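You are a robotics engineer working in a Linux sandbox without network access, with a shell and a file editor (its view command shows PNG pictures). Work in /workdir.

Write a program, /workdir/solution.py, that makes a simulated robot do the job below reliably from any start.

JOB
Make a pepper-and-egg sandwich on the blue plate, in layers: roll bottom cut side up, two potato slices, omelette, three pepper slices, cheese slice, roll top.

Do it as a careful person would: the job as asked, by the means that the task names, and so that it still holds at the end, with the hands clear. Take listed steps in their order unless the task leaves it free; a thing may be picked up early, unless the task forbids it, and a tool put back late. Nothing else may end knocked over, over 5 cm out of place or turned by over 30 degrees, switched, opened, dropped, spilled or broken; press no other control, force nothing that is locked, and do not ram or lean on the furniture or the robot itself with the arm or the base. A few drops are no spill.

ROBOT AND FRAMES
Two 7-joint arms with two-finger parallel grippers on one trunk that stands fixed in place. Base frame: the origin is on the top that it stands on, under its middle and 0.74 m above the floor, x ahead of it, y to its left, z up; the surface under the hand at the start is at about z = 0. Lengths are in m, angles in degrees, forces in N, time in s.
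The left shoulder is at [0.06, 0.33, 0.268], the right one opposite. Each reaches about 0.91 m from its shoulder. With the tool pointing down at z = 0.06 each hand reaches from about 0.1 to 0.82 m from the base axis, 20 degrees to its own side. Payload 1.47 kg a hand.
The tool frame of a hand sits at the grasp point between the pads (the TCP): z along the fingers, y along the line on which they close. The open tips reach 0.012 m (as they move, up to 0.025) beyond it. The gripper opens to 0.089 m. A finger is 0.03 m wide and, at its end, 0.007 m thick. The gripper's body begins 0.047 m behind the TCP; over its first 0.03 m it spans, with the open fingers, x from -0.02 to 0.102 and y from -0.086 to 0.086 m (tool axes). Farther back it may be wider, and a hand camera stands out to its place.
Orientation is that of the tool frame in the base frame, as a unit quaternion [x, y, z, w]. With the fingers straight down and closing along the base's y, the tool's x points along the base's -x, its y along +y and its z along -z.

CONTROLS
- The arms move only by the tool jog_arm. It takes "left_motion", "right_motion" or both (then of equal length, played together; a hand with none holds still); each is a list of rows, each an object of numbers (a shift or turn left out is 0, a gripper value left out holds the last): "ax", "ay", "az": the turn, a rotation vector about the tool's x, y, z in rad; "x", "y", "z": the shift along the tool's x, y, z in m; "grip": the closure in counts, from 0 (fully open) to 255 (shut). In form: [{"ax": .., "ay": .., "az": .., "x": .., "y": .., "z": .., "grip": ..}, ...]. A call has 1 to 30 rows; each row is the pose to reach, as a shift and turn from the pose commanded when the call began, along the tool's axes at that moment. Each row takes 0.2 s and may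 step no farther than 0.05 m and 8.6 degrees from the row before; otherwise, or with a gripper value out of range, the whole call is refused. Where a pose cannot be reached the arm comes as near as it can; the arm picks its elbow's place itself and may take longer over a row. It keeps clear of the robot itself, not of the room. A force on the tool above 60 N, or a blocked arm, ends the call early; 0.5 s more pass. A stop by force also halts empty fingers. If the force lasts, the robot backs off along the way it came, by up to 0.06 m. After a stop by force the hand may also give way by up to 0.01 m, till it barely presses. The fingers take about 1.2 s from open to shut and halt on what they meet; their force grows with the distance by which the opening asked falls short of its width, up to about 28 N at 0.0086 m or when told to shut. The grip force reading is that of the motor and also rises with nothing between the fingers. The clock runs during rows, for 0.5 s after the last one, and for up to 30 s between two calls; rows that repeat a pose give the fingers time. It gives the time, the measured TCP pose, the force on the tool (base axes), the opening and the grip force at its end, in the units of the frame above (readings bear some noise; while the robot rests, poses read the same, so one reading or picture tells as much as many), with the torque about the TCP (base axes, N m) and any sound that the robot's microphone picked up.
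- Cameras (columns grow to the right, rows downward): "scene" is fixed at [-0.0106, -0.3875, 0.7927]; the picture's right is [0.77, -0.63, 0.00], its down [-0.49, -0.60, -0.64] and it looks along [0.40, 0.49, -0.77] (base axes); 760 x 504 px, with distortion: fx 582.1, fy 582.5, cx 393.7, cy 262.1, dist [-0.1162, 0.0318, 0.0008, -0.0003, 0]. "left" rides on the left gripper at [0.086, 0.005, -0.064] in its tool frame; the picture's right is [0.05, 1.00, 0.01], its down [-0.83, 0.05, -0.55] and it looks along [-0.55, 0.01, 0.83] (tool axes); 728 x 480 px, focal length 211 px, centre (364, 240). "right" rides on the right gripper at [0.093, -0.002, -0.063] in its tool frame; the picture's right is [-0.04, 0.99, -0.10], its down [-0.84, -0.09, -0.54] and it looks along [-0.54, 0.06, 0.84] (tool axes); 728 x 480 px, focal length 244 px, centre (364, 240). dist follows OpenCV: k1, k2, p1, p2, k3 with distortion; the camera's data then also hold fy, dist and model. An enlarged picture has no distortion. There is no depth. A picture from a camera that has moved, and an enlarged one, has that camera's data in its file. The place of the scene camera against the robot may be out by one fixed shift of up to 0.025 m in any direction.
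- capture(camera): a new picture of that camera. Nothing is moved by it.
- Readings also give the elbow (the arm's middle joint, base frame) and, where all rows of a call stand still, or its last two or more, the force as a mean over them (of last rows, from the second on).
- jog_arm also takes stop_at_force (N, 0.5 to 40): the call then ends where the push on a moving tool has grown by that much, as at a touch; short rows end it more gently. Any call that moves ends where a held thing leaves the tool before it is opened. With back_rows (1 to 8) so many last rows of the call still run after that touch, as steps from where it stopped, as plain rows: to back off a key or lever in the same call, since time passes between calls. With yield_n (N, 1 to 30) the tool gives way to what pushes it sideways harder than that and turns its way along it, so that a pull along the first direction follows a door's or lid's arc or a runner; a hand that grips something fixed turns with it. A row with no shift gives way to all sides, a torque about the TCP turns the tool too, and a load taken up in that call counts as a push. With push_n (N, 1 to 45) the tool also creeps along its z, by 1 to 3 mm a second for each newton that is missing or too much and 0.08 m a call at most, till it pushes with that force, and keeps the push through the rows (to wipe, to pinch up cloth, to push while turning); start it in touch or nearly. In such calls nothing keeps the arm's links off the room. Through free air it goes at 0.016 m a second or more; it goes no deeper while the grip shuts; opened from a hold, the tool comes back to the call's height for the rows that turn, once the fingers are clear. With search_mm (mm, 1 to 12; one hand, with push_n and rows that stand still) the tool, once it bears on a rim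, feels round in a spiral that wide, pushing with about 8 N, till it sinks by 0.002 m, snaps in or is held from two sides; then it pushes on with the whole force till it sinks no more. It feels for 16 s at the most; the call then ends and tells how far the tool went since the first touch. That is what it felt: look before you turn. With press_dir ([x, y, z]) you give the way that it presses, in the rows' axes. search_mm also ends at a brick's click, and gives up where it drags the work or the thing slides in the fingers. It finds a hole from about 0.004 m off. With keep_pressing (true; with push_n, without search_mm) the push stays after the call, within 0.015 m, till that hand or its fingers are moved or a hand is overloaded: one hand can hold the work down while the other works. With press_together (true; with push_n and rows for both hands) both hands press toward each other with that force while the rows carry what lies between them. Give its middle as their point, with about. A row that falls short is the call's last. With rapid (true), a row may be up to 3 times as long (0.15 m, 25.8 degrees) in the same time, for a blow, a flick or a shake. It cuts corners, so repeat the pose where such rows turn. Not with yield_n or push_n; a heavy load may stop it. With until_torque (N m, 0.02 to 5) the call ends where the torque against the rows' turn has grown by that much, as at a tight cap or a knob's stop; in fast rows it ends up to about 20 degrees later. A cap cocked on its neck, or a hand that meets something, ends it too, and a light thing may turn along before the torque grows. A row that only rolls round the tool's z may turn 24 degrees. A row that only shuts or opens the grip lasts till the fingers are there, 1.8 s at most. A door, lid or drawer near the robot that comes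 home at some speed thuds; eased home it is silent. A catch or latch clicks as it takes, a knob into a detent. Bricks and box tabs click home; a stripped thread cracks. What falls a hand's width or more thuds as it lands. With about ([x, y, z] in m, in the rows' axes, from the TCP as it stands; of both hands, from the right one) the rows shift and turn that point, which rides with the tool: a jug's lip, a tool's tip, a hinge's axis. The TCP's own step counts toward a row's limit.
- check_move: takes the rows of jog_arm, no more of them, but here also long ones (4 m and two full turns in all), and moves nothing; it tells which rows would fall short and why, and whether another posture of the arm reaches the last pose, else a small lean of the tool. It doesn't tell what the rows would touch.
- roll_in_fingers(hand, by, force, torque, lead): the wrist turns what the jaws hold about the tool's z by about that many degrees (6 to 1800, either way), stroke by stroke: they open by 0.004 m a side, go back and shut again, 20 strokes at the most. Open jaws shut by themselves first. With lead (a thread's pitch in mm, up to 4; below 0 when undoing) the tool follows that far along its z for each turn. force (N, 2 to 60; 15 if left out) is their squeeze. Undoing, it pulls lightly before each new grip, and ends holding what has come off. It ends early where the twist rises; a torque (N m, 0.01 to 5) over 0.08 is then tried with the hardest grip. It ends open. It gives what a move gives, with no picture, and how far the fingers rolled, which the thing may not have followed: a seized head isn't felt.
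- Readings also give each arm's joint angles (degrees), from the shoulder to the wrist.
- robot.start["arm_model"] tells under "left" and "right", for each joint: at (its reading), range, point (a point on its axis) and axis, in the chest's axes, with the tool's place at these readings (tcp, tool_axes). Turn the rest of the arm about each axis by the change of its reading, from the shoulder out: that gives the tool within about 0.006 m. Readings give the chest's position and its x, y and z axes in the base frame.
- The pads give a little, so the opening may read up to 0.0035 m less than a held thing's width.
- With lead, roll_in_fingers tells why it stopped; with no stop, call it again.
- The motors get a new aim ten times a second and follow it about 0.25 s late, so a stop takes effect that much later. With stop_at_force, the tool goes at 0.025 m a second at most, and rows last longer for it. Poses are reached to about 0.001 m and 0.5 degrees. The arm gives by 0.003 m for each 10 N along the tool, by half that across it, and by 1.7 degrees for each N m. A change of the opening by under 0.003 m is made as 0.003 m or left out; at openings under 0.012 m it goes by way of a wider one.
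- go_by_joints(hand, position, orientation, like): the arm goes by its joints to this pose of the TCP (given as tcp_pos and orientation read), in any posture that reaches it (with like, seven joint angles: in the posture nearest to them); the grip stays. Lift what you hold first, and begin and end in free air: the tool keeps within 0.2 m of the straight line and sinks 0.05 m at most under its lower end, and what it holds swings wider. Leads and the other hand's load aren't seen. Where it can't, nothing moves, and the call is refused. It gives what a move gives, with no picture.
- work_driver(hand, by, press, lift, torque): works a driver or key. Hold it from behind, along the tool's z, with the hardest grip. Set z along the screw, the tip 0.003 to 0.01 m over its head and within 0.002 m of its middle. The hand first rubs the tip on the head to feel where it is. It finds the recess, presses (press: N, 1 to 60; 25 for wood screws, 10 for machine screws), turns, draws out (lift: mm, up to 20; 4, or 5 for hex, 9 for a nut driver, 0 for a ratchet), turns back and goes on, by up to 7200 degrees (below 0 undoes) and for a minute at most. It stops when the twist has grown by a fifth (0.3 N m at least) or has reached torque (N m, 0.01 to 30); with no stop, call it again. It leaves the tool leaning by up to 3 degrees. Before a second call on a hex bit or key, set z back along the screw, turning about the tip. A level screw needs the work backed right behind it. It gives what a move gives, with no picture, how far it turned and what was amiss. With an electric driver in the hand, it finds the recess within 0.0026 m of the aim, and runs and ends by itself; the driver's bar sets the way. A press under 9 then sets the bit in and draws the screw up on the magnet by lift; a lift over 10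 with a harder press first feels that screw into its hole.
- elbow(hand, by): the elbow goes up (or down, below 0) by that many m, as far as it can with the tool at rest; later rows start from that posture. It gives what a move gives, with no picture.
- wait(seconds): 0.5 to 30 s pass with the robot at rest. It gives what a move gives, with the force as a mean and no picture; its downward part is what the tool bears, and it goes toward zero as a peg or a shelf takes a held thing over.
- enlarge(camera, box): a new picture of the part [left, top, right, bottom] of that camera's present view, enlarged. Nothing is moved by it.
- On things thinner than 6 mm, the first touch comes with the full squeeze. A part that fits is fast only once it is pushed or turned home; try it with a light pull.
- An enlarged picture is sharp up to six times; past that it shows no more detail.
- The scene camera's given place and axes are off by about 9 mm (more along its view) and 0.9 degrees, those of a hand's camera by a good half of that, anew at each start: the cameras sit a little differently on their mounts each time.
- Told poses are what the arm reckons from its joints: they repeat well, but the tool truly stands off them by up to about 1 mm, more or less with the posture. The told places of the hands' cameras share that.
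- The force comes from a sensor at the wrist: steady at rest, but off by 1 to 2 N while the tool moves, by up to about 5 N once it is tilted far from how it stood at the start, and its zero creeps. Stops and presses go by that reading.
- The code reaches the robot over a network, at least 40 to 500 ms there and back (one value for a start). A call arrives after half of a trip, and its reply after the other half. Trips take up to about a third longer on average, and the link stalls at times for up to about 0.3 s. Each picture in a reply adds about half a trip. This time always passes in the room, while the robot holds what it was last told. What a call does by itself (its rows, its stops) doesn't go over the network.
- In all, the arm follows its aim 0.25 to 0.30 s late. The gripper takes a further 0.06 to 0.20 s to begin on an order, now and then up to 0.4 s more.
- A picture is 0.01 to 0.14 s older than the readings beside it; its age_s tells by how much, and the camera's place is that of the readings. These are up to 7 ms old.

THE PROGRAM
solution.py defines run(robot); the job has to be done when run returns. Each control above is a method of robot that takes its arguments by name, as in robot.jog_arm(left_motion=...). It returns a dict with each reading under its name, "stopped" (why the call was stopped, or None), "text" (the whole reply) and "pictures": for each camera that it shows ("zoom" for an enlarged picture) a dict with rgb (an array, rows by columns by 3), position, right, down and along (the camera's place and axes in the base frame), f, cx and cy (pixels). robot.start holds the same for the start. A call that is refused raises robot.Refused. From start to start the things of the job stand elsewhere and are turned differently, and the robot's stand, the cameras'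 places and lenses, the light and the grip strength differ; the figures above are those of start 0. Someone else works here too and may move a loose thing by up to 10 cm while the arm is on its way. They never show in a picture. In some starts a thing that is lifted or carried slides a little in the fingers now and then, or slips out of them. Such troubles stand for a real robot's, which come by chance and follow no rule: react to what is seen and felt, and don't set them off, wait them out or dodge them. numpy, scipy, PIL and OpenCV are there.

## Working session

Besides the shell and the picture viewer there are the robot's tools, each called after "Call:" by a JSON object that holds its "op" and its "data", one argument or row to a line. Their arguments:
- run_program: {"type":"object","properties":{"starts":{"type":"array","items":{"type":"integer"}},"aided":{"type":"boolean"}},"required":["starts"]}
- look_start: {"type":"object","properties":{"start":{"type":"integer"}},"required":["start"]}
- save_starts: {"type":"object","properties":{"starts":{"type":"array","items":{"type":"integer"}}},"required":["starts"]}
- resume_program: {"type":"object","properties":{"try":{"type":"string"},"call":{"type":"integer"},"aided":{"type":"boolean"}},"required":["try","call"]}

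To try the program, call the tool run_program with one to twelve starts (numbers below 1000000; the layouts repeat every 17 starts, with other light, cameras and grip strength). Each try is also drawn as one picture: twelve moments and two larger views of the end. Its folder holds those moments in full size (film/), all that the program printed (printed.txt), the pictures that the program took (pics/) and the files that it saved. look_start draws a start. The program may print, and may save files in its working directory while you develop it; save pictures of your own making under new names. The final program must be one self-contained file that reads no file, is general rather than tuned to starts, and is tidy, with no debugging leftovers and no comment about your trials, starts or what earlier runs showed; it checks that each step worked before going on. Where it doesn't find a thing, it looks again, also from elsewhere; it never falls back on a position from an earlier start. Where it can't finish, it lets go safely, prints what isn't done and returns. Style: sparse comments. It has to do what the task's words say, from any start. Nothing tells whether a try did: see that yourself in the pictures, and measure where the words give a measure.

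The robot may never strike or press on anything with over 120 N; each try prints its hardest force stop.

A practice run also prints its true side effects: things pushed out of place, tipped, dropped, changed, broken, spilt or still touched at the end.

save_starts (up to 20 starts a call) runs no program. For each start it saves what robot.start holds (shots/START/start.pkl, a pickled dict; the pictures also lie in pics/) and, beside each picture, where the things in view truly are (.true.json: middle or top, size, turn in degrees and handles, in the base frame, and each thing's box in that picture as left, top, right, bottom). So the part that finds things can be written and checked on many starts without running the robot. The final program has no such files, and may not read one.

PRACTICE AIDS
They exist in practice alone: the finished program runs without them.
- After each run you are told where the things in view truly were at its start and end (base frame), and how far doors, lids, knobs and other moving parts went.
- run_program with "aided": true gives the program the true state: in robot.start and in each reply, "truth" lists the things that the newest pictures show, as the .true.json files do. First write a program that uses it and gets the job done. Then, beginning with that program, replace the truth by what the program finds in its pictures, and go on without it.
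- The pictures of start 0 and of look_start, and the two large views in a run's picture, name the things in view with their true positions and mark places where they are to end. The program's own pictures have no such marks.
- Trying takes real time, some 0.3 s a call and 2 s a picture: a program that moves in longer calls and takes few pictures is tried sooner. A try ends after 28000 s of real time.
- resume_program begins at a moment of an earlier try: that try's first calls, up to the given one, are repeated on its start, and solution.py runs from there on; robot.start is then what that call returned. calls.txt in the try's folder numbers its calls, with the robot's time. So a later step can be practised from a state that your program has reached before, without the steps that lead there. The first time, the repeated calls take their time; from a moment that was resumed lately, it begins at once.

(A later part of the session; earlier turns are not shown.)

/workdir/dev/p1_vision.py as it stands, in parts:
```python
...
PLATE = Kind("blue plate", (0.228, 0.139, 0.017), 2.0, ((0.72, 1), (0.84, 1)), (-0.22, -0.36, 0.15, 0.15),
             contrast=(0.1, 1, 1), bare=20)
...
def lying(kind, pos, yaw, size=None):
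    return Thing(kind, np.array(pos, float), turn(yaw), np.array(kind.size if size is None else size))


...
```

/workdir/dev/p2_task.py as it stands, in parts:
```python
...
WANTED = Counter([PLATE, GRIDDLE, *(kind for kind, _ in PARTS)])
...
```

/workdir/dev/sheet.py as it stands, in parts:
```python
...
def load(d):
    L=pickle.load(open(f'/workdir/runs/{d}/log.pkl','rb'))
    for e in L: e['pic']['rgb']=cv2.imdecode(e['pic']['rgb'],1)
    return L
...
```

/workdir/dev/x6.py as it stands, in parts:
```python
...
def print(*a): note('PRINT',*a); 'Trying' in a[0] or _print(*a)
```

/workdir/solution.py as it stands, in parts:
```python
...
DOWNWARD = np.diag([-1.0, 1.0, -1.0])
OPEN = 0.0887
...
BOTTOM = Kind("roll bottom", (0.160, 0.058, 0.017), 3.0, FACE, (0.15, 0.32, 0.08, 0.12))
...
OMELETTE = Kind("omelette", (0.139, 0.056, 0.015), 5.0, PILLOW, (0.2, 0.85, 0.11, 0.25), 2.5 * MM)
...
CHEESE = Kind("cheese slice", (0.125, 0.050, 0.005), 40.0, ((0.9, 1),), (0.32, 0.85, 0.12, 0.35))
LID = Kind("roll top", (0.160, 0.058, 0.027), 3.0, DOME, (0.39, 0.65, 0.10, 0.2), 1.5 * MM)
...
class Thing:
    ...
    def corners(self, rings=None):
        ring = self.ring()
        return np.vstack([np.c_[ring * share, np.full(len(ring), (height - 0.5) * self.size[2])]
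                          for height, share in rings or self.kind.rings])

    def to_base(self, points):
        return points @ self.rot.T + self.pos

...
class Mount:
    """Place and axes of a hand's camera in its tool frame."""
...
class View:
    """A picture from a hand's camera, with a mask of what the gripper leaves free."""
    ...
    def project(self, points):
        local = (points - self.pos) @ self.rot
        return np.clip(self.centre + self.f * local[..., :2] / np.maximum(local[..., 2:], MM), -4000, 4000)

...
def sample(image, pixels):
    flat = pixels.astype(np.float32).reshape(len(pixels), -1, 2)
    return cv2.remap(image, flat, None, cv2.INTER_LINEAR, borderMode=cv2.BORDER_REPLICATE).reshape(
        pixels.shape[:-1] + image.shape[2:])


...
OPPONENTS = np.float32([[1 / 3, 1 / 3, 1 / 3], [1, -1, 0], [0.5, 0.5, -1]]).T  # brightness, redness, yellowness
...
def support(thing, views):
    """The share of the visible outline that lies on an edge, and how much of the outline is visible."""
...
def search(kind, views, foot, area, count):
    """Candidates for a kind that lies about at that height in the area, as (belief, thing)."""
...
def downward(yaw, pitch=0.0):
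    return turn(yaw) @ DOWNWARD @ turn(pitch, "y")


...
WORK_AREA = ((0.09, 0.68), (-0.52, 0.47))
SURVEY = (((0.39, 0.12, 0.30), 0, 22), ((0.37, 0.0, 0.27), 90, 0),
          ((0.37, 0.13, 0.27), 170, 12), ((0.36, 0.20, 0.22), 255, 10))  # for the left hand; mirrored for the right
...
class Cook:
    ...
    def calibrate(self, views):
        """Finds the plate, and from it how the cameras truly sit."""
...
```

```bash
cd /workdir; cat dev/p1_vision.py
```

```text
"""Builds a pepper-and-egg sandwich on the blue plate, guided by the hand cameras and by touch."""
from collections import Counter
from copy import copy
from dataclasses import dataclass, replace
from itertools import islice

import cv2
import numpy as np
from scipy import fft, ndimage
from scipy.spatial.transform import Rotation

MM = 0.001
UP = np.array([0.0, 0.0, 1.0])
DOWNWARD = np.diag([-1.0, 1.0, -1.0])
OPEN = 0.0887


def turn(degrees, axis="z"):
    return Rotation.from_euler(axis, degrees, degrees=True).as_matrix()


def spin(vector):
    return Rotation.from_rotvec(vector).as_matrix()


def slant(rot):
    return np.degrees(np.arccos(min(abs(rot[2, 2]), 1.0)))


def wrap(degrees, period=180):
    return (degrees + period / 2) % period - period / 2


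def tip_reach(opening):
    """How far the finger tips stand beyond the TCP; they swing on 55 mm links."""
    return np.sqrt(0.055 ** 2 - (opening / 2 - 0.009) ** 2) - 0.0297


# ---------------------------------------------------------------- things

@dataclass(frozen=True)
class Kind:
    name: str
    size: tuple                        # usual length, width and height
    squareness: float                  # exponent of the outline, a superellipse
    rings: tuple                       # (share of the height, share of the outline) of what shows as its edge
    tint: tuple                        # usual redness and yellowness, then their spreads
    rough: float = 1.2 * MM            # how far the true outline strays from the model
    contrast: tuple = (0.7, 1.5, 1.0)  # what brightness, redness and yellowness count for at its edge
    vary: float = 0.04                 # by what share its size may differ
    bare: float = 50                   # the percentage of its face that is free of glare and of other things


DOME = tuple((h, (1 - h ** 2.4) ** (1 / 2.4)) for h in (0, 0.25, 0.45, 0.62, 0.76, 0.87, 0.95, 0.99))
FACE, SLAB = ((1, 1),), ((0, 1), (1, 1))
PILLOW = ((0.25, 1), (0.9, 1), (1, 0.95))
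BOTTOM = Kind("roll bottom", (0.160, 0.058, 0.017), 3.0, FACE, (0.15, 0.32, 0.08, 0.12))
POTATO = Kind("potato slice", (0.061, 0.043, 0.011), 2.0, ((0.97, 0.97),), (0.24, 0.58, 0.10, 0.17), 1.5 * MM)
OMELETTE = Kind("omelette", (0.139, 0.056, 0.015), 5.0, PILLOW, (0.2, 0.85, 0.11, 0.25), 2.5 * MM)
PEPPER = Kind("pepper slice", (0.063, 0.019, 0.009), 4.0, PILLOW, (1.25, 0.75, 0.25, 0.35), 1.5 * MM, (0, 1, 0),
              bare=10)
CHEESE = Kind("cheese slice", (0.125, 0.050, 0.005), 40.0, ((0.9, 1),), (0.32, 0.85, 0.12, 0.35))
LID = Kind("roll top", (0.160, 0.058, 0.027), 3.0, DOME, (0.39, 0.65, 0.10, 0.2), 1.5 * MM)
PLATE = Kind("blue plate", (0.228, 0.139, 0.017), 2.0, ((0.72, 1), (0.84, 1)), (-0.22, -0.36, 0.15, 0.15),
             contrast=(0.1, 1, 1), bare=20)
GRIDDLE = Kind("griddle", (0.252, 0.234, 0.013), 14.0, ((0.9, 1),), (0.05, 0.05, 0.15, 0.15), 3 * MM,
               vary=0.09, bare=20)


@dataclass(eq=False)
class Thing:
    kind: Kind
    pos: np.ndarray
    rot: np.ndarray
    size: np.ndarray

    @property
    def yaw(self):
        return np.degrees(np.arctan2(self.rot[1, 0], self.rot[0, 0]))

    @property
    def tilt(self):
        return slant(self.rot)

    @property
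    def top(self):
        return self.pos[2] + self.size[2] / 2

    @property
    def foot(self):
        return self.pos[2] - self.size[2] / 2

    @property
    def peak(self):
        return self.pos[2] + np.abs(self.rot[2]) @ self.size / 2

    def ring(self):
        angle = np.linspace(0, 2 * np.pi, 48, endpoint=False)
        circle = np.c_[np.cos(angle), np.sin(angle)]
        return circle / np.linalg.norm(circle, self.kind.squareness, axis=1, keepdims=True) * self.size[:2] / 2

    def corners(self, rings=None):
        ring = self.ring()
        return np.vstack([np.c_[ring * share, np.full(len(ring), (height - 0.5) * self.size[2])]
                          for height, share in rings or self.kind.rings])

    def to_base(self, points):
        return points @ self.rot.T + self.pos

    def distance(self, points):
        """How far the points lie outside the footprint; below 0 inside."""
        hull = cv2.convexHull((self.to_base(self.corners(SLAB))[:, :2] / MM).astype(np.float32))
        return np.array([-cv2.pointPolygonTest(hull, (x / MM, y / MM), True) * MM for x, y, *_ in points])

    def unrolled(self):
        """The same thing rolled about its length till it lies flat or stands on edge."""
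        along, across = self.rot[:, 0], turn(self.yaw)[:, 1]
        order = [0, 1, 2] if abs(self.rot[:, 1] @ across) > 0.57 else [0, 2, 1]
        return replace(self, rot=np.c_[along, across, np.cross(along, across)], size=self.size[order])

    def covers(self, point):
        return self.distance([point])[0] < 0


def lying(kind, pos, yaw, size=None):
    return Thing(kind, np.array(pos, float), turn(yaw), np.array(kind.size if size is None else size))


# ---------------------------------------------------------------- seeing

@dataclass(eq=False)
class Mount:
    """Place and axes of a hand's camera in its tool frame."""
    pos: np.ndarray
    rot: np.ndarray


class View:
    """A picture from a hand's camera, with a mask of what the gripper leaves free."""

    def __init__(self, picture, mount, tool_pos, tool_rot, opening):
        self.mount, self.tool_pos, self.tool_rot = mount, tool_pos, tool_rot
        self.f, self.centre = picture["f"], np.array([picture["cx"], picture["cy"]]) - 0.5
        self.rgb = cv2.GaussianBlur(picture["rgb"].astype(np.float32), (0, 0), 0.7) + 20
        self.free = np.zeros(self.rgb.shape[:2], np.uint8)
        self.free[3:-3, 3:-3] = 1
        tip, inner = tip_reach(opening), opening / 2
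        for side in (-1, 1):
            for ys, zs in (((inner - 0.001, inner + 0.011), (tip - 0.045, tip + 0.001)),
                           ((inner - 0.005, inner + 0.04), (-0.065, tip - 0.04)),
                           ((0, 0.07), (-0.08, -0.055))):
                box = np.array([[x, side * y, z] for x in (-0.016, 0.016) for y in ys for z in zs])
                self.blank(self.free, box @ tool_rot.T + tool_pos)

    @property
    def pos(self):
        return self.tool_pos + self.tool_rot @ self.mount.pos

    @property
    def rot(self):
        return self.tool_rot @ self.mount.rot

    def project(self, points):
        local = (points - self.pos) @ self.rot
        return np.clip(self.centre + self.f * local[..., :2] / np.maximum(local[..., 2:], MM), -4000, 4000)

    def blank(self, mask, points):
        hull = cv2.convexHull(self.project(points).round().astype(np.int32))
        cv2.fillConvexPoly(mask, hull, 0)
        cv2.polylines(mask, [hull], True, 0, 3)

    def without(self, things):
        """The same view, ignoring what these things cover."""
        view = copy(self)
        view.free = self.free.copy()
        for thing in things:
            self.blank(view.free, thing.to_base(thing.corners(DOME if thing.kind is LID else SLAB)))
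        return view


def sample(image, pixels):
    flat = pixels.astype(np.float32).reshape(len(pixels), -1, 2)
    return cv2.remap(image, flat, None, cv2.INTER_LINEAR, borderMode=cv2.BORDER_REPLICATE).reshape(
        pixels.shape[:-1] + image.shape[2:])


OUTLINE_POINTS = 72
OPPONENTS = np.float32([[1 / 3, 1 / 3, 1 / 3], [1, -1, 0], [0.5, 0.5, -1]]).T  # brightness, redness, yellowness


def outline(thing, view):
    """Points on the visible outline: in the thing's frame, in the picture, and their outward normals."""
    corners = thing.corners()
    hull = cv2.convexHull(view.project(thing.to_base(corners)).astype(np.float32), returnPoints=False)[:, 0]
    loop = corners[np.r_[hull, hull[0]]]
    run = np.r_[0, np.cumsum(np.linalg.norm(np.diff(loop, axis=0) / np.sqrt(thing.size[[0, 1, 1]]), axis=1))]
    at = (np.arange(OUTLINE_POINTS) + 0.5) / OUTLINE_POINTS * run[-1]
    points = np.column_stack([np.interp(at, run, column) for column in loop.T])
    along = np.diff(view.project(thing.to_base(loop)), axis=0)[np.searchsorted(run, at) - 1]
    normals = along[:, ::-1] * [1, -1] / (np.linalg.norm(along, axis=1, keepdims=True) + 1e-9)
    pixels = view.project(thing.to_base(points))
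    seen = sample(view.free, pixels) > 0
    return points[seen], pixels[seen], normals[seen]


def edge_strength(kind, view, pixels, normals, offsets):
    """Colour change across the outline, for each point and each offset along its normal."""
    across = pixels[:, None] + offsets[:, None] * normals[:, None]
    along = (normals[:, ::-1] * [1, -1])[:, None]
    profile = sum(sample(view.rgb, across + k * along) for k in (-1.5, 0, 1.5))
    step = offsets[1] - offsets[0]
    change = ndimage.gaussian_filter1d(profile, 0.7 / step, axis=1, order=1, mode="nearest") / step
    level = ndimage.uniform_filter1d(profile, int(16 / step) | 1, axis=1, mode="nearest")
    if kind is PEPPER:
        level = level[..., :1]
    return np.linalg.norm(change / level @ OPPONENTS * kind.contrast, axis=2)


def edge_equations(thing, view, search):
    """Weighted linear equations that draw the outline to the nearest strong edges."""
    points, pixels, normals = outline(thing, view)
    if len(points) < 8:
        return np.zeros((0, 8)), np.zeros((0, 6)), np.zeros(0), np.zeros(0)
    local = (thing.to_base(points) - view.pos) @ view.rot
    depth = local[:, 2:]
    slope = view.f / depth * np.c_[normals, -np.sum(normals * local[:, :2] / depth, axis=1)]
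    scale = np.linalg.norm(slope, axis=1)
    spread = np.clip(max(search, thing.kind.rough) * scale, 1.2, 16)
    offsets = np.arange(-np.ceil(2.5 * spread.max()) - 2, np.ceil(2.5 * spread.max()) + 2.1, 1 / 3)
    strength = edge_strength(thing.kind, view, pixels, normals, offsets)
    peaks = np.where(strength >= ndimage.maximum_filter1d(strength, 5, axis=1), strength, 0)
    best = np.argmax(np.sqrt(peaks) * np.exp(-0.5 * (offsets / spread[:, None]) ** 2), axis=1)
    found = peaks[np.arange(len(best)), best]
    noise = np.hypot(0.5, scale * thing.kind.rough / 2)[:, None]
    own = slope @ view.rot.T @ thing.rot
    by_thing = np.c_[own, np.cross(points, own), own[:, :2] * points[:, :2]]
    by_mount = np.c_[-slope, np.cross(slope, local)]
    return by_thing / noise, by_mount / noise, offsets[best] / noise[:, 0], 0.25 * found ** 2 / (found ** 2 + 0.02 ** 2)


def slack(shift=(15, 15, 8), tilt=(0.3, 0.3), yaw=15, size=0.04):
    """How far a fit may stray from its first guess, in mm, degrees and shares of the size."""
    return np.r_[np.array(shift) * MM, np.radians([*tilt, yaw]), size, size]


MOUNT_SLACK = np.r_[4 * MM, 4 * MM, 7 * MM, [np.radians(0.5)] * 3]


def fit(things, views, slacks, searches=(5, 3, 2, 1.5, 1, 1), mounts=()):
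    """Moves the things, and the given camera mounts, till their outlines lie on edges in all views."""
    sigma = np.concatenate([*slacks, *[MOUNT_SLACK] * len(mounts)])
    moved = np.zeros(len(sigma))
    first = {part: 8 * i for i, part in enumerate(things)}
    first.update({mount: 8 * len(things) + 6 * i for i, mount in enumerate(mounts)})
    for search in searches:
        blocks = []
        for thing in things:
            for view in views:
                by_thing, by_mount, gap, weight = edge_equations(thing, view, search * MM)
                block = np.zeros((len(gap), len(sigma)))
                block[:, first[thing]:first[thing] + 8] = by_thing
                if view.mount in first:
                    block[:, first[view.mount]:first[view.mount] + 6] = by_mount
                blocks.append((block * sigma, gap, weight))
        matrix, gap, weight = map(np.concatenate, zip(*blocks))
        step = np.zeros(len(sigma))
        for tolerance in (3 * search, 1.5 * search, max(search / 2, 1.2), max(search / 3, 1.2)):
            weighted = matrix.T * weight / (1 + ((gap - matrix @ step) / tolerance) ** 2)
            step = np.linalg.solve(weighted @ matrix + np.eye(len(sigma)), weighted @ gap - moved)
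        moved += step
        for part, start in first.items():
            change = (step * sigma)[start:start + 8]
            part.pos = part.pos + part.rot @ change[:3]
            part.rot = part.rot @ spin(change[3:6])
            if isinstance(part, Thing):
                part.size = part.size * np.r_[1 + change[6:], 1]


def support(thing, views):
    """The share of the visible outline that lies on an edge, and how much of the outline is visible."""
    scores = []
    offsets = np.arange(-8, 8.1, 0.5)
    for view in views:
        points, pixels, normals = outline(thing, view)
        if len(points) >= 8:
            strength = edge_strength(thing.kind, view, pixels, normals, offsets)
            depth = (thing.to_base(points) - view.pos) @ view.rot[:, 2:]
            near = np.abs(offsets) <= 0.7 + thing.kind.rough * view.f / depth
            peak = np.max(strength * near * (strength >= ndimage.maximum_filter1d(strength, 5, axis=1)), axis=1)
            scores.extend(peak ** 2 / (peak ** 2 + (2 * np.median(strength, axis=1)) ** 2 + 0.012 ** 2))
    return np.sum(scores) / max(len(scores), 0.4 * OUTLINE_POINTS), len(scores) / OUTLINE_POINTS


def tint_error(kind, rgb):
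    tint = (np.log(rgb) @ OPPONENTS)[..., 1:]
    return np.sum(((tint - kind.tint[:2]) / kind.tint[2:]) ** 2, axis=-1)


def belief(thing, views):
    """About 1 where outline, colour and size all agree with the pictures; under 0.5 where they don't."""
    errors = []
    for view in views:
        pixels = view.project(thing.to_base(thing.corners(((0.9, 0.35), (0.9, 0.6), (0.9, 0.8)))))
        pixels = pixels[sample(view.free, pixels) > 0]
        if len(pixels) >= 12:
            errors.append(np.percentile(tint_error(thing.kind, sample(view.rgb, pixels)), thing.kind.bare))
    if not errors:
        return 0.0
    misfit = np.abs(np.log(np.sort(thing.size) / np.sort(thing.kind.size))).max()
    return support(thing, views)[0] - 0.015 * np.percentile(errors, 30) - 25 * max(misfit - thing.kind.vary, 0) ** 2


class Plan:
    """The edges and colours that some views show, as seen from above on a level plane."""

    CELL = 2 * MM

    def __init__(self, views, height, area):
        self.height = height
        self.xs, self.ys = np.arange(*area[0], self.CELL), np.arange(*area[1], self.CELL)
        grid = np.stack(np.meshgrid(self.xs, self.ys, height, indexing="ij"), -1)[:, :, 0].astype(np.float32)
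        edges, rgb, total = 0, 1e-3, 1e-5
        for view in views:
            pixels = view.project(grid)
            image = sample(view.rgb, pixels)
            steep = (view.pos[2] - height) / np.linalg.norm(grid - view.pos, axis=2)
            weight = cv2.erode(sample(view.free, pixels), np.ones((3, 3))) * steep ** 4
            shades = np.log(image) @ OPPONENTS * np.float32(Kind.contrast)
            dx, dy = np.gradient(cv2.GaussianBlur(shades, (0, 0), 0.7), axis=(0, 1))
            power = np.sum(dx ** 2 + dy ** 2, axis=2)
            edges = edges + weight * np.sum((dx + 1j * dy) ** 2, axis=2) / (power + 0.025 ** 2)
            rgb, total = rgb + weight[..., None] * image, total + weight
        self.edges, self.rgb = edges / total, rgb / total[..., None]

    def guesses(self, kind, count):
        """The likeliest poses for a kind, by matching its outline and colour at every turn."""
        half = int(0.6 * np.hypot(*kind.size[:2]) / self.CELL) + 3
        shape = [fft.next_fast_len(n + 2 * half) for n in self.edges.shape]
        edges = fft.fft2(self.edges.astype(np.complex64), shape)
        colour = fft.fft2(np.exp(-tint_error(kind, self.rgb) / 8).astype(np.float32), shape)
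        steps = np.arange(half, -half - 1, -1) * self.CELL
        yaws = np.arange(0, 180, 5 if kind.size[0] > 0.1 else 10)
        scores = []
        for yaw in yaws:
            own = (steps[:, None] + 1j * steps) * np.exp(-1j * np.radians(yaw))
            level = np.linalg.norm([2 * own.real / kind.size[0], 2 * own.imag / kind.size[1]], kind.squareness, axis=0)
            dx, dy = np.gradient(level)
            slope = np.hypot(dx, dy) + 1e-9
            band = np.exp(-0.5 * ((level - 1) / slope) ** 2) / np.sqrt(slope)
            match = edges * fft.fft2((band / band.sum() * ((dx - 1j * dy) / slope) ** 2).astype(np.complex64), shape)
            match += colour * fft.fft2(((level < 1) * 0.25 / np.sum(level < 1)).astype(np.float32), shape)
            scores.append(fft.ifft2(match).real[half:half + len(self.xs), half:half + len(self.ys)])
        best, turned = np.max(scores, axis=0), np.argmax(scores, axis=0)
        peaks = sorted(np.argwhere(best == ndimage.maximum_filter(best, 11)), key=lambda p: -best[tuple(p)])
        z = self.height - (outline_share(kind) - 0.5) * kind.size[2]
        return [lying(kind, [self.xs[i], self.ys[j], z], yaws[turned[i, j]]) for i, j in peaks[:count]]


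def outline_share(kind):
    return 0.35 if kind is LID else np.mean([height for height, _ in kind.rings])


def free_slack(thing):
    if thing.kind in (BOTTOM, LID) or thing.tilt > 4:
        return slack(tilt=(10, 6))
    return slack(size=thing.kind.vary)


def refit(thing, views, freedom, searches=(4, 3, 2, 1.5, 1), shifts=(0,)):
    """The best of some fits that begin at shifts along the thing, as (belief, thing)."""
    fits = [replace(thing, pos=thing.pos + shift * thing.rot[:, 0]) for shift in shifts]
    for guess in fits:
        fit([guess], views, [freedom], searches)
    return max(((belief(guess, views), guess) for guess in fits),
               key=lambda pair: pair[0] - np.linalg.norm(pair[1].pos - thing.pos))


def search(kind, views, foot, area, count):
    """Candidates for a kind that lies about at that height in the area, as (belief, thing)."""
    for guess in Plan(views, foot + outline_share(kind) * kind.size[2], area).guesses(kind, count):
        score, thing = refit(guess, views, free_slack(guess),
                             (15, 15, 10, 5, 3) if kind is GRIDDLE else (7, 7, 5, 3, 2, 1.5, 1))
        if 0.2 < score < 0.85 and kind not in (PLATE, GRIDDLE):
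            tipped = refit(thing, views, slack((15, 15, 15), (20, 15), size=0.02), (10, 7, 5, 3, 2, 1.5, 1))
            if tipped[0] > score + 0.06 and tipped[1].tilt > 6:
                score, thing = tipped
        yield score, thing.unrolled() if kind is PEPPER else thing


def red_lumps(views, space):
    """Guesses at pepper slices in any pose, from where in the space the views see red."""
    grid = np.stack(np.meshgrid(*(np.arange(*span, 3 * MM) for span in space), indexing="ij"), -1)
    votes = sum(sample(view.free * np.sign(10 - tint_error(PEPPER, view.rgb)), view.project(grid)) for view in views)
    labels, _ = ndimage.label(votes > 1.5)
    for label in np.flatnonzero(np.bincount(labels.ravel()) > 60)[1:]:
        points = grid[labels == label]
        x, y, z = np.linalg.eigh(np.cov(points.T))[1][:, -1]
        for roll in (0, 60, 120):
            rot = Rotation.from_euler("ZY", [np.arctan2(y, x), -np.arcsin(z)]).as_matrix() @ turn(roll, "x")
            yield Thing(PEPPER, points.mean(axis=0), rot, np.array(PEPPER.size))
```

```bash
cd /workdir; ls runs/054_start800897/pics | head -30; cat dev/sheet.py; cat dev/common.py; cat dev/surveyonly.py; cat dev/ev.sh; ls runs/*/log.pkl | wc -l; python3 - <<'E'
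import glob,cv2,numpy as np
fs=sorted(glob.glob('runs/054_start800897/pics/*.png'))[2:10]
ims=[cv2.resize(cv2.imread(f),(485,320),interpolation=cv2.INTER_AREA) for f in fs]
cv2.imwrite('dev/o.png',np.vstack([np.hstack(ims[:4]),np.hstack(ims[4:])]))
E
```

```text
000_left.json
000_left.png
000_right.json
000_right.png
000_scene.json
000_scene.png
001_right.json
001_right.png
002_left.json
002_left.png
012_right.json
012_right.png
015_right.json
015_right.png
018_right.json
018_right.png
022_right.json
022_right.png
029_left.json
029_left.png
032_left.json
032_left.png
035_left.json
035_left.png
039_left.json
039_left.png
048_right.json
048_right.png
051_right.json
051_right.png
import pickle,cv2,numpy as np,sys
def load(d):
    L=pickle.load(open(f'/workdir/runs/{d}/log.pkl','rb'))
    for e in L: e['pic']['rgb']=cv2.imdecode(e['pic']['rgb'],1)
    return L
def sheet(ims,out,cols=3,scale=1.0):
    ims=[cv2.resize(i,None,fx=scale,fy=scale,interpolation=cv2.INTER_AREA) for i in ims]
    h=max(i.shape[0] for i in ims); w=max(i.shape[1] for i in ims)
    W=np.zeros((h*((len(ims)+cols-1)//cols),w*cols,3),np.uint8)
    for k,i in enumerate(ims): W[k//cols*h:k//cols*h+i.shape[0],k%cols*w:k%cols*w+i.shape[1]]=i if i.ndim==3 else i[...,None]
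    cv2.imwrite(out,W[...,::-1])
if __name__=='__main__':
    L=load(sys.argv[1]); ims=[]
    for k in map(int,sys.argv[4:]):
        im=L[k]['pic']['rgb'].copy(); cv2.putText(im,f"{k} {L[k]['tag']}",(5,470),0,.8,(255,255,255),2); ims.append(im)
    sheet(ims,'/workdir/dev/o.png',int(sys.argv[2]),float(sys.argv[3]))
import sys,glob,os,time
sys.path.insert(0,'/workdir/dev')
from sheet import *
for f in sorted(glob.glob('/workdir/dev/p[12]_*.py')): exec(compile(open(f).read(),f,'exec'))
np.set_printoptions(precision=1,suppress=True,linewidth=200)
NAMES={'roll bottom':BOTTOM,'potato slice':POTATO,'omelette':OMELETTE,'roasted pepper slice':PEPPER,'cheese slice':CHEESE,'roll top':LID,'blue oval plate':PLATE,'black griddle':GRIDDLE}
def views_of(L):
    M={};V=[]
    for e in L:
        p=e['pic']; R=Rotation.from_quat(e['quat']).as_matrix(); C=np.c_[p['right'],p['down'],p['along']]
        if e['side'] not in M: M[e['side']]=Mount(R.T@(p['position']-e['pos']),R.T@C); M[e['side']+'0']=replace(M[e['side']])
        m0=M[e['side']+'0']; R=C@m0.rot.T; pos=p['position']-R@m0.pos
        v=View(p,M[e['side']],pos,R,e['w']); v.raw=p['rgb']; v.e=e; V.append(v)
    return V,M
def truths(L):
    out=[]
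    for e in L:
        for t in e['truth']:
            if t['name'] in NAMES and not any(o.kind is NAMES[t['name']] and np.linalg.norm(o.pos-t['centre'])<.004 for o in out):
                o=lying(NAMES[t['name']],t['centre'],t['yaw'],t['size']); o.ttilt=t['tilt']; out.append(o)
    return out
def draw(v,things,k=1):
    im=cv2.resize(v.raw,None,fx=k,fy=k,interpolation=cv2.INTER_CUBIC); m=cv2.resize(v.free,None,fx=k,fy=k)
    im[m==0]=im[m==0]//2+np.uint8([0,0,70])
    for t in things:
        for p in outline(t,v)[1]: cv2.circle(im,tuple(int(round((x+.5)*k-.5)) for x in p),1,(0,255,0),-1)
    return im
import numpy as np, pickle
from scipy.spatial.transform import Rotation as Rot

DOWN = Rot.from_quat([0, 1, 0, 0])
def ori(yaw, pitch=0.0):
    return Rot.from_euler('z', yaw, degrees=True) * DOWN * Rot.from_euler('y', pitch, degrees=True)

class Arm:
    def __init__(s, robot, side):
        s.r, s.side = robot, side
        s.sign = 1 if side == 'left' else -1
        s.last = robot.start
        s.yaw = 0.0
        x = s.rot.apply([-1,0,0]); y = np.degrees(np.arctan2(x[1],x[0]))*s.sign
        s.yaw = s.sign*((y+60)%360-60)
        s.pitch = 0.0
    def get(s, k): return s.last[f'{s.side}_{k}']
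    @property
    def pos(s): return np.array(s.get('tcp_pos'))
    @property
    def rot(s): return Rot.from_quat(s.get('orientation'))
    def row(s, p, R, grip=None):
        d = s.rot.inv().apply(np.array(p) - s.pos); a = (s.rot.inv() * R).as_rotvec()
        r = dict(zip(('x','y','z','ax','ay','az'), map(float, [*d, *a])))
        if grip is not None: r['grip'] = grip
        return r
    def jog(s, rows, **kw):
        s.last = s.r.jog_arm(**{f'{s.side}_motion': rows}, **kw)
        if s.last['stopped']: print('  stopped:', s.last['stopped'])
        return s.last
    def move(s, p, yaw=None, pitch=0.0, grip=None, step=0.04, **kw):
        yaw = s.yaw if yaw is None else yaw
        p0, y0, t0 = s.pos, s.yaw, s.pitch; p = np.array(p, float)
        n = int(max(1, np.ceil(np.linalg.norm(p - p0) / step), np.ceil(np.hypot(yaw - y0, pitch - t0) / 7.5)))
        for k in range(0, n, 30):
            s.jog([s.row(p0 + (p - p0) * i / n, ori(y0 + (yaw - y0) * i / n, t0+(pitch-t0)*i/n), grip) for i in range(k + 1, min(n, k + 30) + 1)], **kw)
        s.yaw, s.pitch = yaw, pitch
        return s.last
    def grip(s, g, n=1):
        return s.jog([{'grip': g}] * n)
    def pick_yaw(s, a):
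        return s.sign * ((s.sign * a + 10) % 180 - 10)
    def say(s, tag=''):
        print(tag, 't', s.last['time'], 'p', s.get('tcp_pos'), 'F', s.get('force'), 'w', s.get('gripper_width'), 'gf', s.get('gripper_force'))
def things(rep):
    t = rep['truth']
    return t['things'] if isinstance(t, dict) else t
import cv2
OPEN=0.0887
def counts(w): return float(np.clip((OPEN-w)/OPEN*255,0,255))
def tip(w): return -0.0297+np.sqrt(0.055**2-((w-0.018)/2)**2)
LOG=[]; TR={}
def snap(A,tag):
    r=A.r.capture(camera=A.side); p=dict(r['pictures'][A.side]); 
    p['rgb']=cv2.imencode('.png',p['rgb'])[1]
    LOG.append(dict(tag=tag,side=A.side,pic=p,pos=A.pos,quat=A.rot.as_quat(),w=A.get('gripper_width'),truth=things(r),keys={k:v for k,v in r.items() if k not in('pictures','truth')}))
    return things(r)
def near(T,name,c):
    T=[t for t in T if t['name']==name]
    return min(T,key=lambda t:np.linalg.norm(np.array(t['centre'])-c)) if T else None
def st(t): return t and (t['centre'],t['yaw'],t['tilt'])
def park(A): 
    A.move([*A.pos[:2],0.22]); A.move([0.36,0.45*A.sign,0.22],A.sign*60)
def choose(A,c,yaw):
    az=np.degrees(np.arctan2(c[1]-0.33*A.sign,c[0]-0.06))
    lo=A.sign*az+15
    return A.sign*((A.sign*yaw-lo)%180+lo)
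def squeeze(A,w,k):
    cmd=w+0.001; A.grip(counts(cmd),3)
    for i in range(10):
        f=A.get('gripper_force'); print(f'   cmd {cmd*1000:.1f} w {A.get("gripper_width")} f {f} F {A.get("force")}')
        if f>3.2: return True
        step=(4.7-f)/k/1000
        rows=[{'grip':counts(cmd+0.0032)}]*2 if step<0.0031 else []
        cmd-=step
        A.jog(rows+[{'grip':counts(cmd)}]*3)
def run(robot):
  try: go(robot)
  finally: pickle.dump(LOG,open('log.pkl','wb'))

def go(robot):
    L, R = Arm(robot,'left'), Arm(robot,'right')
    for A,B in((R,L),(L,R)):
        s=A.sign
        B.move([0.33,0.52*B.sign,0.28],B.sign*100)
        for p,yaw,pitch in (([.39,.12*s,.30],0,22),([.37,0.0*s,.27],90*s,0),([.37,.13*s,.27],170*s,12),([.36,.20*s,.22],255*s,10)):
            A.move(p,yaw,pitch); snap(A,'survey')
            if np.linalg.norm(A.pos-p)>.004: A.say('short')
for d in /workdir/runs/$1; do echo -n "${d##*/}: "; grep -E '^(DROP|PRINT)' $d/notes.txt | sed -E 's/PRINT (Trying again: )?(the )?//; s/ slice//; s/rel plate//; s/\.[0-9]//g; s/is no longer where it was seen/moved/; s/has something in the fingers. way/blocked/; s/is not seen where it was laid/unseen/; s/sandwich is not as it was left/doubt/; s/ out of the fingers/!/' | grep -v 'slipped\.' | tr '\n' ' '; echo; done
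105
```

View /workdir/dev/o.png

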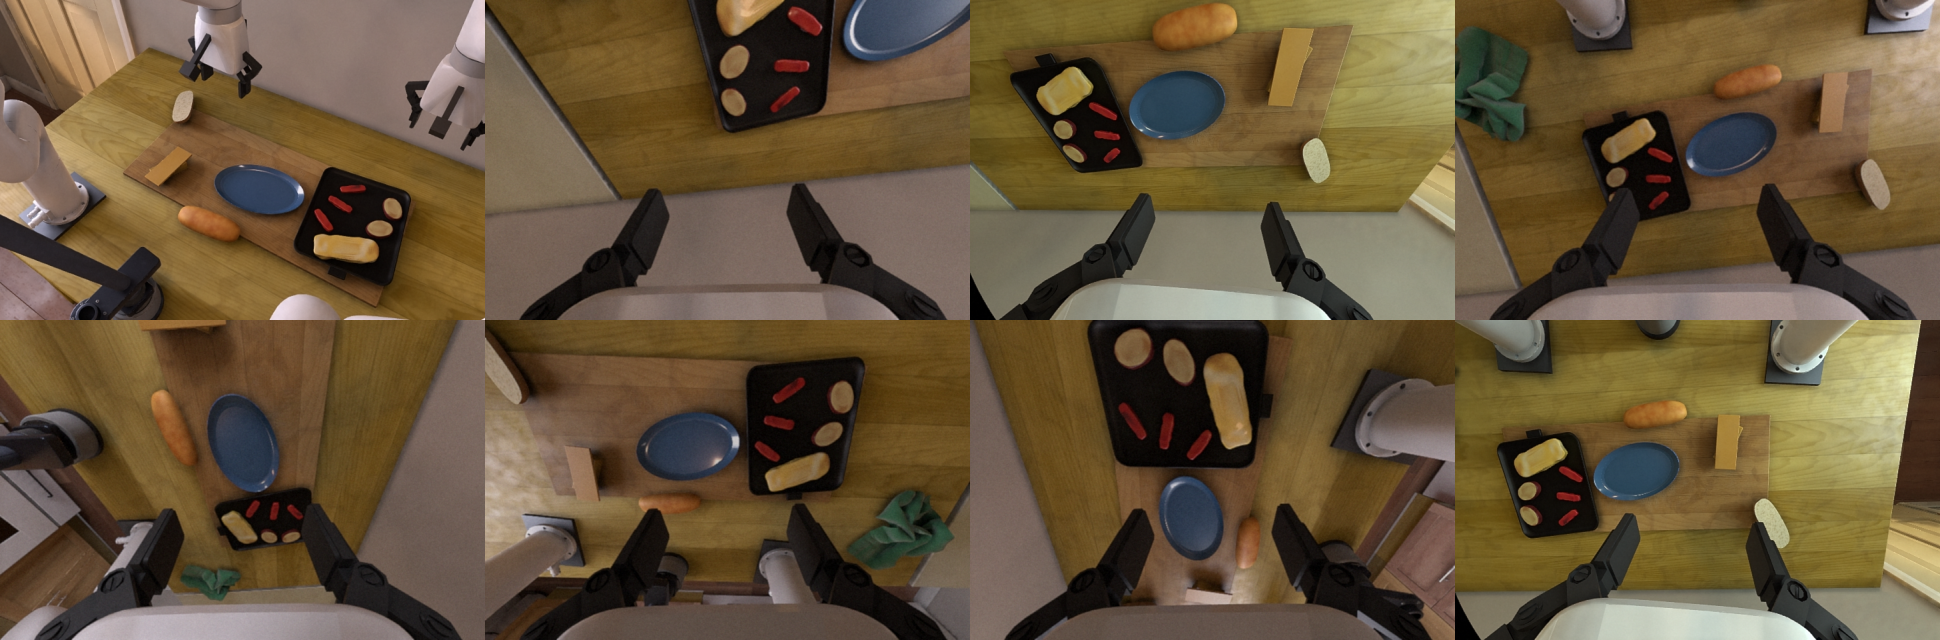

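```bash
cd /workdir; cat runs/054_start800897/pics/012_right.json; echo; cat runs/054_start800897/pics/000_right.json; echo; ls runs/054_start800897; ls -d runs/* | sed 's/_start.*//' | uniq -c | tr '\n' ' '; ls shots | tr '\n' ' '; cat dev/t9.py | head -40; cat dev/tc.py | head -40
```

```text
{"position": [0.3336, -0.1144, 0.3932], "right": [0.0444, 0.999, -0.0106], "down": [0.9812, -0.0416, 0.1884], "along": [0.1878, -0.0188, -0.9821], "f": 233.6, "cx": 364.0, "cy": 240.0, "age_s": 0.039}
{"position": [0.4367, -0.3432, 0.3442], "right": [0.0418, 0.9991, 0.0028], "down": [0.8399, -0.0368, 0.5414], "along": [0.541, -0.0203, -0.8407], "f": 233.6, "cx": 364.0, "cy": 240.0, "age_s": 0.045}
calls.txt
film
film.png
pics
printed.txt
solution.py
      1 runs/002       1 runs/003       3 runs/004       1 runs/005      12 runs/006       3 runs/007       1 runs/008       1 runs/009       1 runs/010       1 runs/011       1 runs/012       1 runs/013       1 runs/014       1 runs/015       1 runs/016       1 runs/017       6 runs/018       1 runs/019       1 runs/020       1 runs/021       2 runs/022      12 runs/023       4 runs/024       3 runs/025       6 runs/026       6 runs/027       6 runs/028       9 runs/029       5 runs/030       4 runs/031       5 runs/032      10 runs/033       2 runs/034      10 runs/035       1 runs/036       1 runs/037       1 runs/038       1 runs/039       1 runs/040       1 runs/041       8 runs/042       1 runs/043       1 runs/044       1 runs/045       1 runs/046       1 runs/047       6 runs/048      10 runs/049       1 runs/050      12 runs/051       1 runs/052       1 runs/053      12 runs/054 0 1 10 11 12 13 14 15 16 17 18 19 2 3 4 5 6 7 8 9 import sys,re; sys.path.insert(0,'/workdir/dev')
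from common import *
K={k.name:k for k in NAMES.values()}; TN={v.name:k for k,v in NAMES.items()}
for f in sorted(glob.glob('/workdir/runs/0*/notes.txt')):
    r=f.split('/')[-2]
    if not re.search(sys.argv[1],r): continue
    L=None
    for m in re.finditer(r'^DROP ([a-z ]+) rel.*\n(?:  [^ ].*\n)*update (\[.*\])\n((?:    b.*\n)*)',open(f).read(),re.M):
        kind=K[m.group(1)]; idx=eval(m.group(2))
        if not re.search(sys.argv[2],kind.name): continue
        if L is None: L=load(r); V,M=views_of(L)
        tr=list({tuple(t['centre']):t for i in idx for t in L[i]['truth'] if t['name']==TN[kind.name]}.values())
        views=[V[i] for i in idx]
        for v in views: v.mount=Mount(*v.e['mount'])
        lines=m.group(3).splitlines(); isS=[' S ' in l for l in lines]
        things=[Thing(K[n],p,ro,s) for n,p,ro,s in L[idx[0]]['fits']][-len(isS):]
        c=Cook.__new__(Cook); c.laid=dict(enumerate(x for x,s in zip(things,isS) if s))
        c.things=[x for x,s in zip(things,isS) if not s and x.kind is not kind]; c.plate=c.known(PLATE)[0]; c.board=c.plate.foot
        t=max(tr,key=lambda t:min([np.linalg.norm(t['centre']-x.pos) for x in c.stack if x.kind is kind]+[.02])*100-np.linalg.norm(t['centre']-c.plate.pos))
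        t0=time.time(); c.add_finds([kind],views,[(x-.22,x+.22) for x in t['centre'][:2]]); dt=time.time()-t0
        def desc(xs):
            if not xs: return 'NONE'
            x=min(xs,key=lambda x:np.linalg.norm(x.pos-t['centre']))
            return f"b{belief(x,c.unhidden(views,x.peak)):.2f} e{np.linalg.norm(x.pos-t['centre'])*1000:.0f} t{x.tilt:.0f}"
        a,b=desc([x for x,s in zip(things,isS) if not s and x.kind is kind]),desc(c.known(kind))
        if 'NONE' in a+b or max(abs(float(x[1:])-float(y[1:]))*k for x,y,k in zip(a.split(),b.split(),(40,1,.5)))>1.5: print(r[:4]+r[-2:],idx[0],kind.name,'tilt',t['tilt'],'| was',a,'| now',b,f'{dt:.0f}s')
import pickle,sys,glob
for w,s in pickle.load(open(sorted(glob.glob('/workdir/runs/*/o.pkl'))[-1],'rb')):
    print(w,' '.join(f"{x[1]}/{x[2]:.0f}{'!' if x[3] else ''}" for x in s),f'dt{(s[-1][0]-s[0][0])/(len(s)-1):.2f}' if len(sys.argv)>1 else '')
```

```bash
cd /workdir; cmp solution.py dev/final_051.txt && echo same; cat > dev/rep.py <<'E'
import sys,json,re; sys.path.insert(0,'/workdir/dev')
from common import *
def pic(f):
    p={k:np.array(v) for k,v in json.load(open(f[:-4]+'.json')).items()}; p['f']=float(p['f']); p['rgb']=cv2.imread(f)[...,::-1].copy()
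    p['C']=Rotation.from_matrix(np.c_[p['right'],p['down'],p['along']]).as_matrix(); return p
class H: pass
def replay(run,n=8):
    fs=sorted(glob.glob(f'/workdir/runs/{run}/pics/*.png'),key=lambda f:int(os.path.basename(f).split('_')[0]))
    fs=[f for f in fs if not os.path.basename(f).startswith('000')]
    hands={};V=[]
    for k,side in enumerate(('right','left')):
        s=1 if side=='left' else -1
        rot=DOWNWARD.T@pic(fs[k])['C']; ps=[pic(f) for f in fs[2+4*k:6+4*k]]
        R0=[downward(y*s,pt) for _,y,pt in SURVEY]
        est=Rotation.from_matrix([R.T@p['C'] for R,p in zip(R0,ps)]).mean().as_matrix()
        if Rotation.from_matrix(est.T@rot).magnitude()>.02: rot=est
        pos=np.median([(p['C']@rot.T).T@(p['position']-np.array(c)*[1,s,1]) for p,(c,_,_) in zip(ps,SURVEY)],axis=0)
        h=H(); h.side=side; h.told=Mount(pos,rot); h.mount=replace(h.told); hands[side]=h
    for f in fs[2:2+n]:
        p=pic(f); h=hands['left' if 'left' in os.path.basename(f) else 'right']; R=p['C']@h.told.rot.T
        v=View(p,h.mount,p['position']-R@h.told.pos,R,OPEN); v.raw=p['rgb']; v.side=h.side; v.name=os.path.basename(f); V.append(v)
    c=Cook.__new__(Cook); c.hands=list(hands.values()); c.things=[]; c.laid={}; c.plate=None; c.board=0
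    c.survey_views=lambda shift:V[:8]
    return c,V
def tints(t,v):
    px=v.project(t.to_base(t.corners(((0.9,0.35),(0.9,0.6),(0.9,0.8))))); px=px[sample(v.free,px)>0]
    return np.median(np.log(sample(v.rgb,px))@OPPONENTS,axis=0) if len(px)>100 else np.full(3,np.nan)
def show(t): return f'{t.kind.name:13s} {(t.pos*1000).round()} y{t.yaw:.0f} t{t.tilt:.0f} s{(t.size*1000).round(1)}'
E
cat > dev/u1.py <<'E'
from rep import *
import common
c,V=replay(sys.argv[1]); c.calibrate(V)
for kind in (BOTTOM,OMELETTE,CHEESE,LID):
    for s,t in sorted(search(kind,V,c.board+(0.024 if kind is CHEESE else .002),WORK_AREA,7),key=lambda p:-p[0])[:3]:
        print(f'{s:.2f} sup {support(t,V)[0]:.2f}',show(t),' '.join('%.0f/%.0f'%tuple(tints(t,v)[1:]*100) for v in V))
E
cd dev; python3 u1.py 054_start800897
```

```text
same
0.80 sup 0.81 roll bottom   [490. 315.  11.] y37 t13 s[158.9  58.6  17. ] 12/21 nan/nan nan/nan nan/nan nan/nan 1/23 -0/22 -0/22
0.42 sup 0.48 roll bottom   [ 337. -265.    9.] y121 t9 s[162.8  58.5  17. ] 22/53 19/52 21/53 21/51 13/60 nan/nan 13/62 -8/-1
0.41 sup 0.45 roll bottom   [ 496. -331.   11.] y-4 t1 s[157.8  57.4  17. ] nan/nan 23/43 21/41 20/34 13/42 nan/nan nan/nan nan/nan
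0.80 sup 0.91 omelette      [489. 316.  19.] y37 t22 s[146.1  53.8  15. ] 12/21 nan/nan nan/nan nan/nan nan/nan 1/24 0/22 -0/22
0.76 sup 0.77 omelette      [ 353. -292.   16.] y119 t0 s[139.2  57.3  15. ] 23/61 21/56 23/59 23/56 15/69 nan/nan 15/70 -8/-1
0.67 sup 0.81 omelette      [290. 180.  30.] y-0 t11 s[124.   50.1  15. ] 25/41 nan/nan 22/32 11/11 22/77 14/40 22/76 22/79
0.78 sup 0.79 cheese slice  [289. 180.  29.] y0 t0 s[124.7  50.6   5. ] 25/42 nan/nan 23/33 11/11 22/77 14/40 22/75 22/79
0.43 sup 0.44 cheese slice  [301. 130.  30.] y0 t0 s[121.3  49.1   5. ] 35/64 34/58 34/63 33/61 28/64 29/69 27/61 27/63
0.41 sup 0.47 cheese slice  [234. -20.   8.] y99 t8 s[119.   54.5   5. ] 44/77 44/81 43/74 42/66 39/90 38/84 38/88 38/88
0.77 sup 0.78 roll top      [227.  -1.  14.] y102 t14 s[158.7  57.8  27. ] 42/71 43/79 42/72 36/52 37/88 35/79 35/86 35/86
0.61 sup 0.77 roll top      [490. 323.  21.] y37 t31 s[164.2  61.2  27. ] 13/26 nan/nan nan/nan nan/nan 1/24 9/55 1/24 0/23
0.53 sup 0.65 roll top      [ 353. -293.   25.] y119 t2 s[145.5  60.1  27. ] 24/61 21/50 23/56 23/59 14/61 nan/nan 14/57 -8/-1
```

```bash
cd /workdir/dev; mkdir -p cache; cat > u2.py <<'E'
import os; os.environ['OMP_NUM_THREADS']=os.environ['OPENBLAS_NUM_THREADS']='1'
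from rep import *
from multiprocessing import Pool
cv2.setNumThreads(1)
def runs():
    by={}
    for d in sorted(glob.glob('/workdir/runs/*')):
        n=int(os.path.basename(d)[:3])
        if n>=23 and n not in range(36,42) and n not in range(43,49) and n not in (50,52) and len(glob.glob(d+'/pics/*.png'))>=13: by[int(d.split('start')[-1])]=os.path.basename(d)
    return by
def truth(start):
    out=[]
    for f in glob.glob(f'/workdir/shots/{start%17}/**/*.true.json',recursive=True):
        j=json.load(open(f)); j=j['things'] if isinstance(j,dict) else j
        for t in j:
            if t['name'] in NAMES and not any(o.kind is NAMES[t['name']] and np.linalg.norm(o.pos-t['centre'])<.004 for o in out): out.append(lying(NAMES[t['name']],t['centre'],t['yaw'],t['size']))
    return out
def job(run):
    f=f'/workdir/dev/cache/{run}.pkl'
    if os.path.exists(f): return
    c,V=replay(run); ok=c.calibrate(V); out=[]
    for kind in WANTED:
        for h in {CHEESE:(0.024,0),PLATE:(0,)}.get(kind,(0.002,)):
            for s,t in search(kind,V,c.board+h,WORK_AREA,WANTED[kind]+6):
                if s>.25: out.append(dict(kind=kind.name,pos=t.pos,rot=t.rot,size=t.size,score=s,sup=support(t,V),tints=np.array([tints(t,v) for v in V])))
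    white=np.array([np.median((np.log(v.rgb[455:475,280:450])@OPPONENTS).reshape(-1,3),axis=0) for v in V])
    pickle.dump(dict(ok=ok,board=c.board,cands=out,white=white,mounts=[(h.mount.pos,h.mount.rot) for h in c.hands]),open(f,'wb'))
if __name__=='__main__':
    R=runs(); print(len(R),[len(truth(s)) for s in range(17)],flush=True)
    with Pool(2) as p: p.map(job,list(R.values()),1)
E
nohup python3 u2.py > u2.log 2>&1 &
sleep 5; cat u2.log; cd ..; tail -n 62 runs/054_start459745/calls.txt | awk '{printf "%s:%s:%s ", $1,$2,$4}'; cat dev/pinches.py dev/x8.py dev/widths.py
```

```text
95 [11, 11, 11, 11, 11, 11, 11, 11, 11, 11, 11, 11, 11, 11, 11, 11, 11]
232:444.1:jog_arm 233:448.6:jog_arm 234:449.6:jog_arm 235:449.8:capture 236:452.7:jog_arm 237:454.0:jog_arm 238:456.6:jog_arm 239:457.9:wait 240:459.2:jog_arm 241:461.1:jog_arm 242:465.4:jog_arm 243:465.5:capture 244:469.4:jog_arm 245:469.6:capture 246:473.5:jog_arm 247:473.7:capture 248:475.4:check_move 249:478.9:jog_arm 250:480.5:jog_arm 251:480.6:capture 252:482.4:jog_arm 253:483.8:jog_arm 254:486.8:jog_arm 255:487.9:jog_arm 256:489.0:jog_arm 257:490.0:jog_arm 258:491.9:jog_arm 259:493.2:jog_arm 260:494.8:jog_arm 261:497.1:jog_arm 262:499.0:jog_arm 263:503.2:jog_arm 264:503.4:capture 265:507.3:jog_arm 266:507.4:capture 267:511.4:jog_arm 268:512.4:elbow 269:512.6:capture 270:514.3:check_move 271:518.0:jog_arm 272:519.4:jog_arm 273:519.5:capture 274:521.5:jog_arm 275:523.0:jog_arm 276:527.3:jog_arm 277:528.3:jog_arm 278:528.5:capture 279:531.3:jog_arm 280:534.0:jog_arm 281:537.3:jog_arm 282:537.4:capture 283:538.8:jog_arm 284:541.3:jog_arm 285:542.4:jog_arm 286:544.3:jog_arm 287:546.6:jog_arm 288:548.2:jog_arm 289:548.4:capture 290:550.1:jog_arm 291:554.4:jog_arm 292:555.5:jog_arm 293:561.1:jog_arm import sys,glob,re
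for d in sorted(glob.glob('/workdir/runs/'+sys.argv[1])):
    kind=None; seq=[]; out={}
    for l in open(d+'/notes.txt'):
        m=re.search(r'confirm .*\] ([a-z ]+) \[',l)
        if m: kind=m[1]; seq=[]
        if 'STOP' in l: seq.append('STOP')
        m=re.search(r'close .* w([\d.]+)/([\d.]+) g([\d.]+)',l)
        if m: seq.append(tuple(map(float,m.groups())))
        m=re.search(r'pinch ([\d.]+)',l)
        if m:
            w=float(m[1]); out.setdefault(kind,[]).append(' '.join(s if s=='STOP' else f'{w-s[0]:.1f}+{s[0]-s[1]:.1f}:{s[2]}' for s in seq))
    print(d.split('start')[-1],'; '.join(f"{k.replace('roll ','')[:3]} {' | '.join(v)}" for k,v in out.items() if re.search(sys.argv[2],k)))

PARTS=((BOTTOM,0),(LID,0))
_p=Hand.pinch
def pinch(self,opening):
    wide=self.asked; out=[]
    for d in (0,0.3,-0.3,0.15,-0.15,0.3,-0.3):
        self.set_opening(opening+d*MM); out.append(f'{self.asked*1000:.1f}>{self.opening*1000:.1f}:{self.squeeze}'); self.set_opening(wide)
    print(' '.join(out))
    return _p(self,opening)
Hand.pinch=pinch
import sys,glob,re,numpy as np
out={}
for d in sorted(sum((glob.glob('/workdir/runs/'+g) for g in sys.argv[1:]),[])):
    ws=[];first=None;ang=0
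    for l in open(d+'/notes.txt'):
        m=re.search(r'GRIP \w+ \((-?\d+)',l)
        if m: ws=[];first=None;ang=int(m[1])
        m=re.search(r'confirm .*\] ([a-z ]+) \[.* s\[[\d.]+ ([\d.]+)\]',l)
        if m: kind=m[1]; ws.append(float(m[2]))
        m=re.search(r'close .* w([\d.]+)/([\d.]+) g([\d.]+)',l)
        if m and first is None: first=float(m[1]); gap=first-float(m[2])
        m=re.search(r'pinch ([\d.]+)',l)
        if m and ang==0:
            w=58 if 'roll' in kind else first
            out.setdefault(kind,[]).append([float(m[1])-w,ws[0]-w,ws[-1]-w,w,gap])
for k,v in out.items():
    v=np.array(v); print(k,len(v),'mean',v.mean(0).round(2),'sd',v.std(0).round(2),'gap',v[:,4].min().round(1),v[:,4].max().round(1))
```

```bash
cd /workdir; python3 - <<'E'
import glob,cv2,numpy as np,os
fs=sorted(glob.glob('runs/054_start459745/pics/*.png'))[-14:]
ims=[]
for f in fs[:3]+fs[3:4]+fs[5:7]+fs[-4:]:
    im=cv2.resize(cv2.imread(f)[:,124:604],(320,320),interpolation=cv2.INTER_AREA); cv2.putText(im,os.path.basename(f)[:-4],(4,16),0,.55,(255,255,255),2); ims.append(im)
cv2.imwrite('dev/o.png',np.vstack([np.hstack(ims[:5]),np.hstack(ims[5:])]))
E
```

```text
(no output)
```

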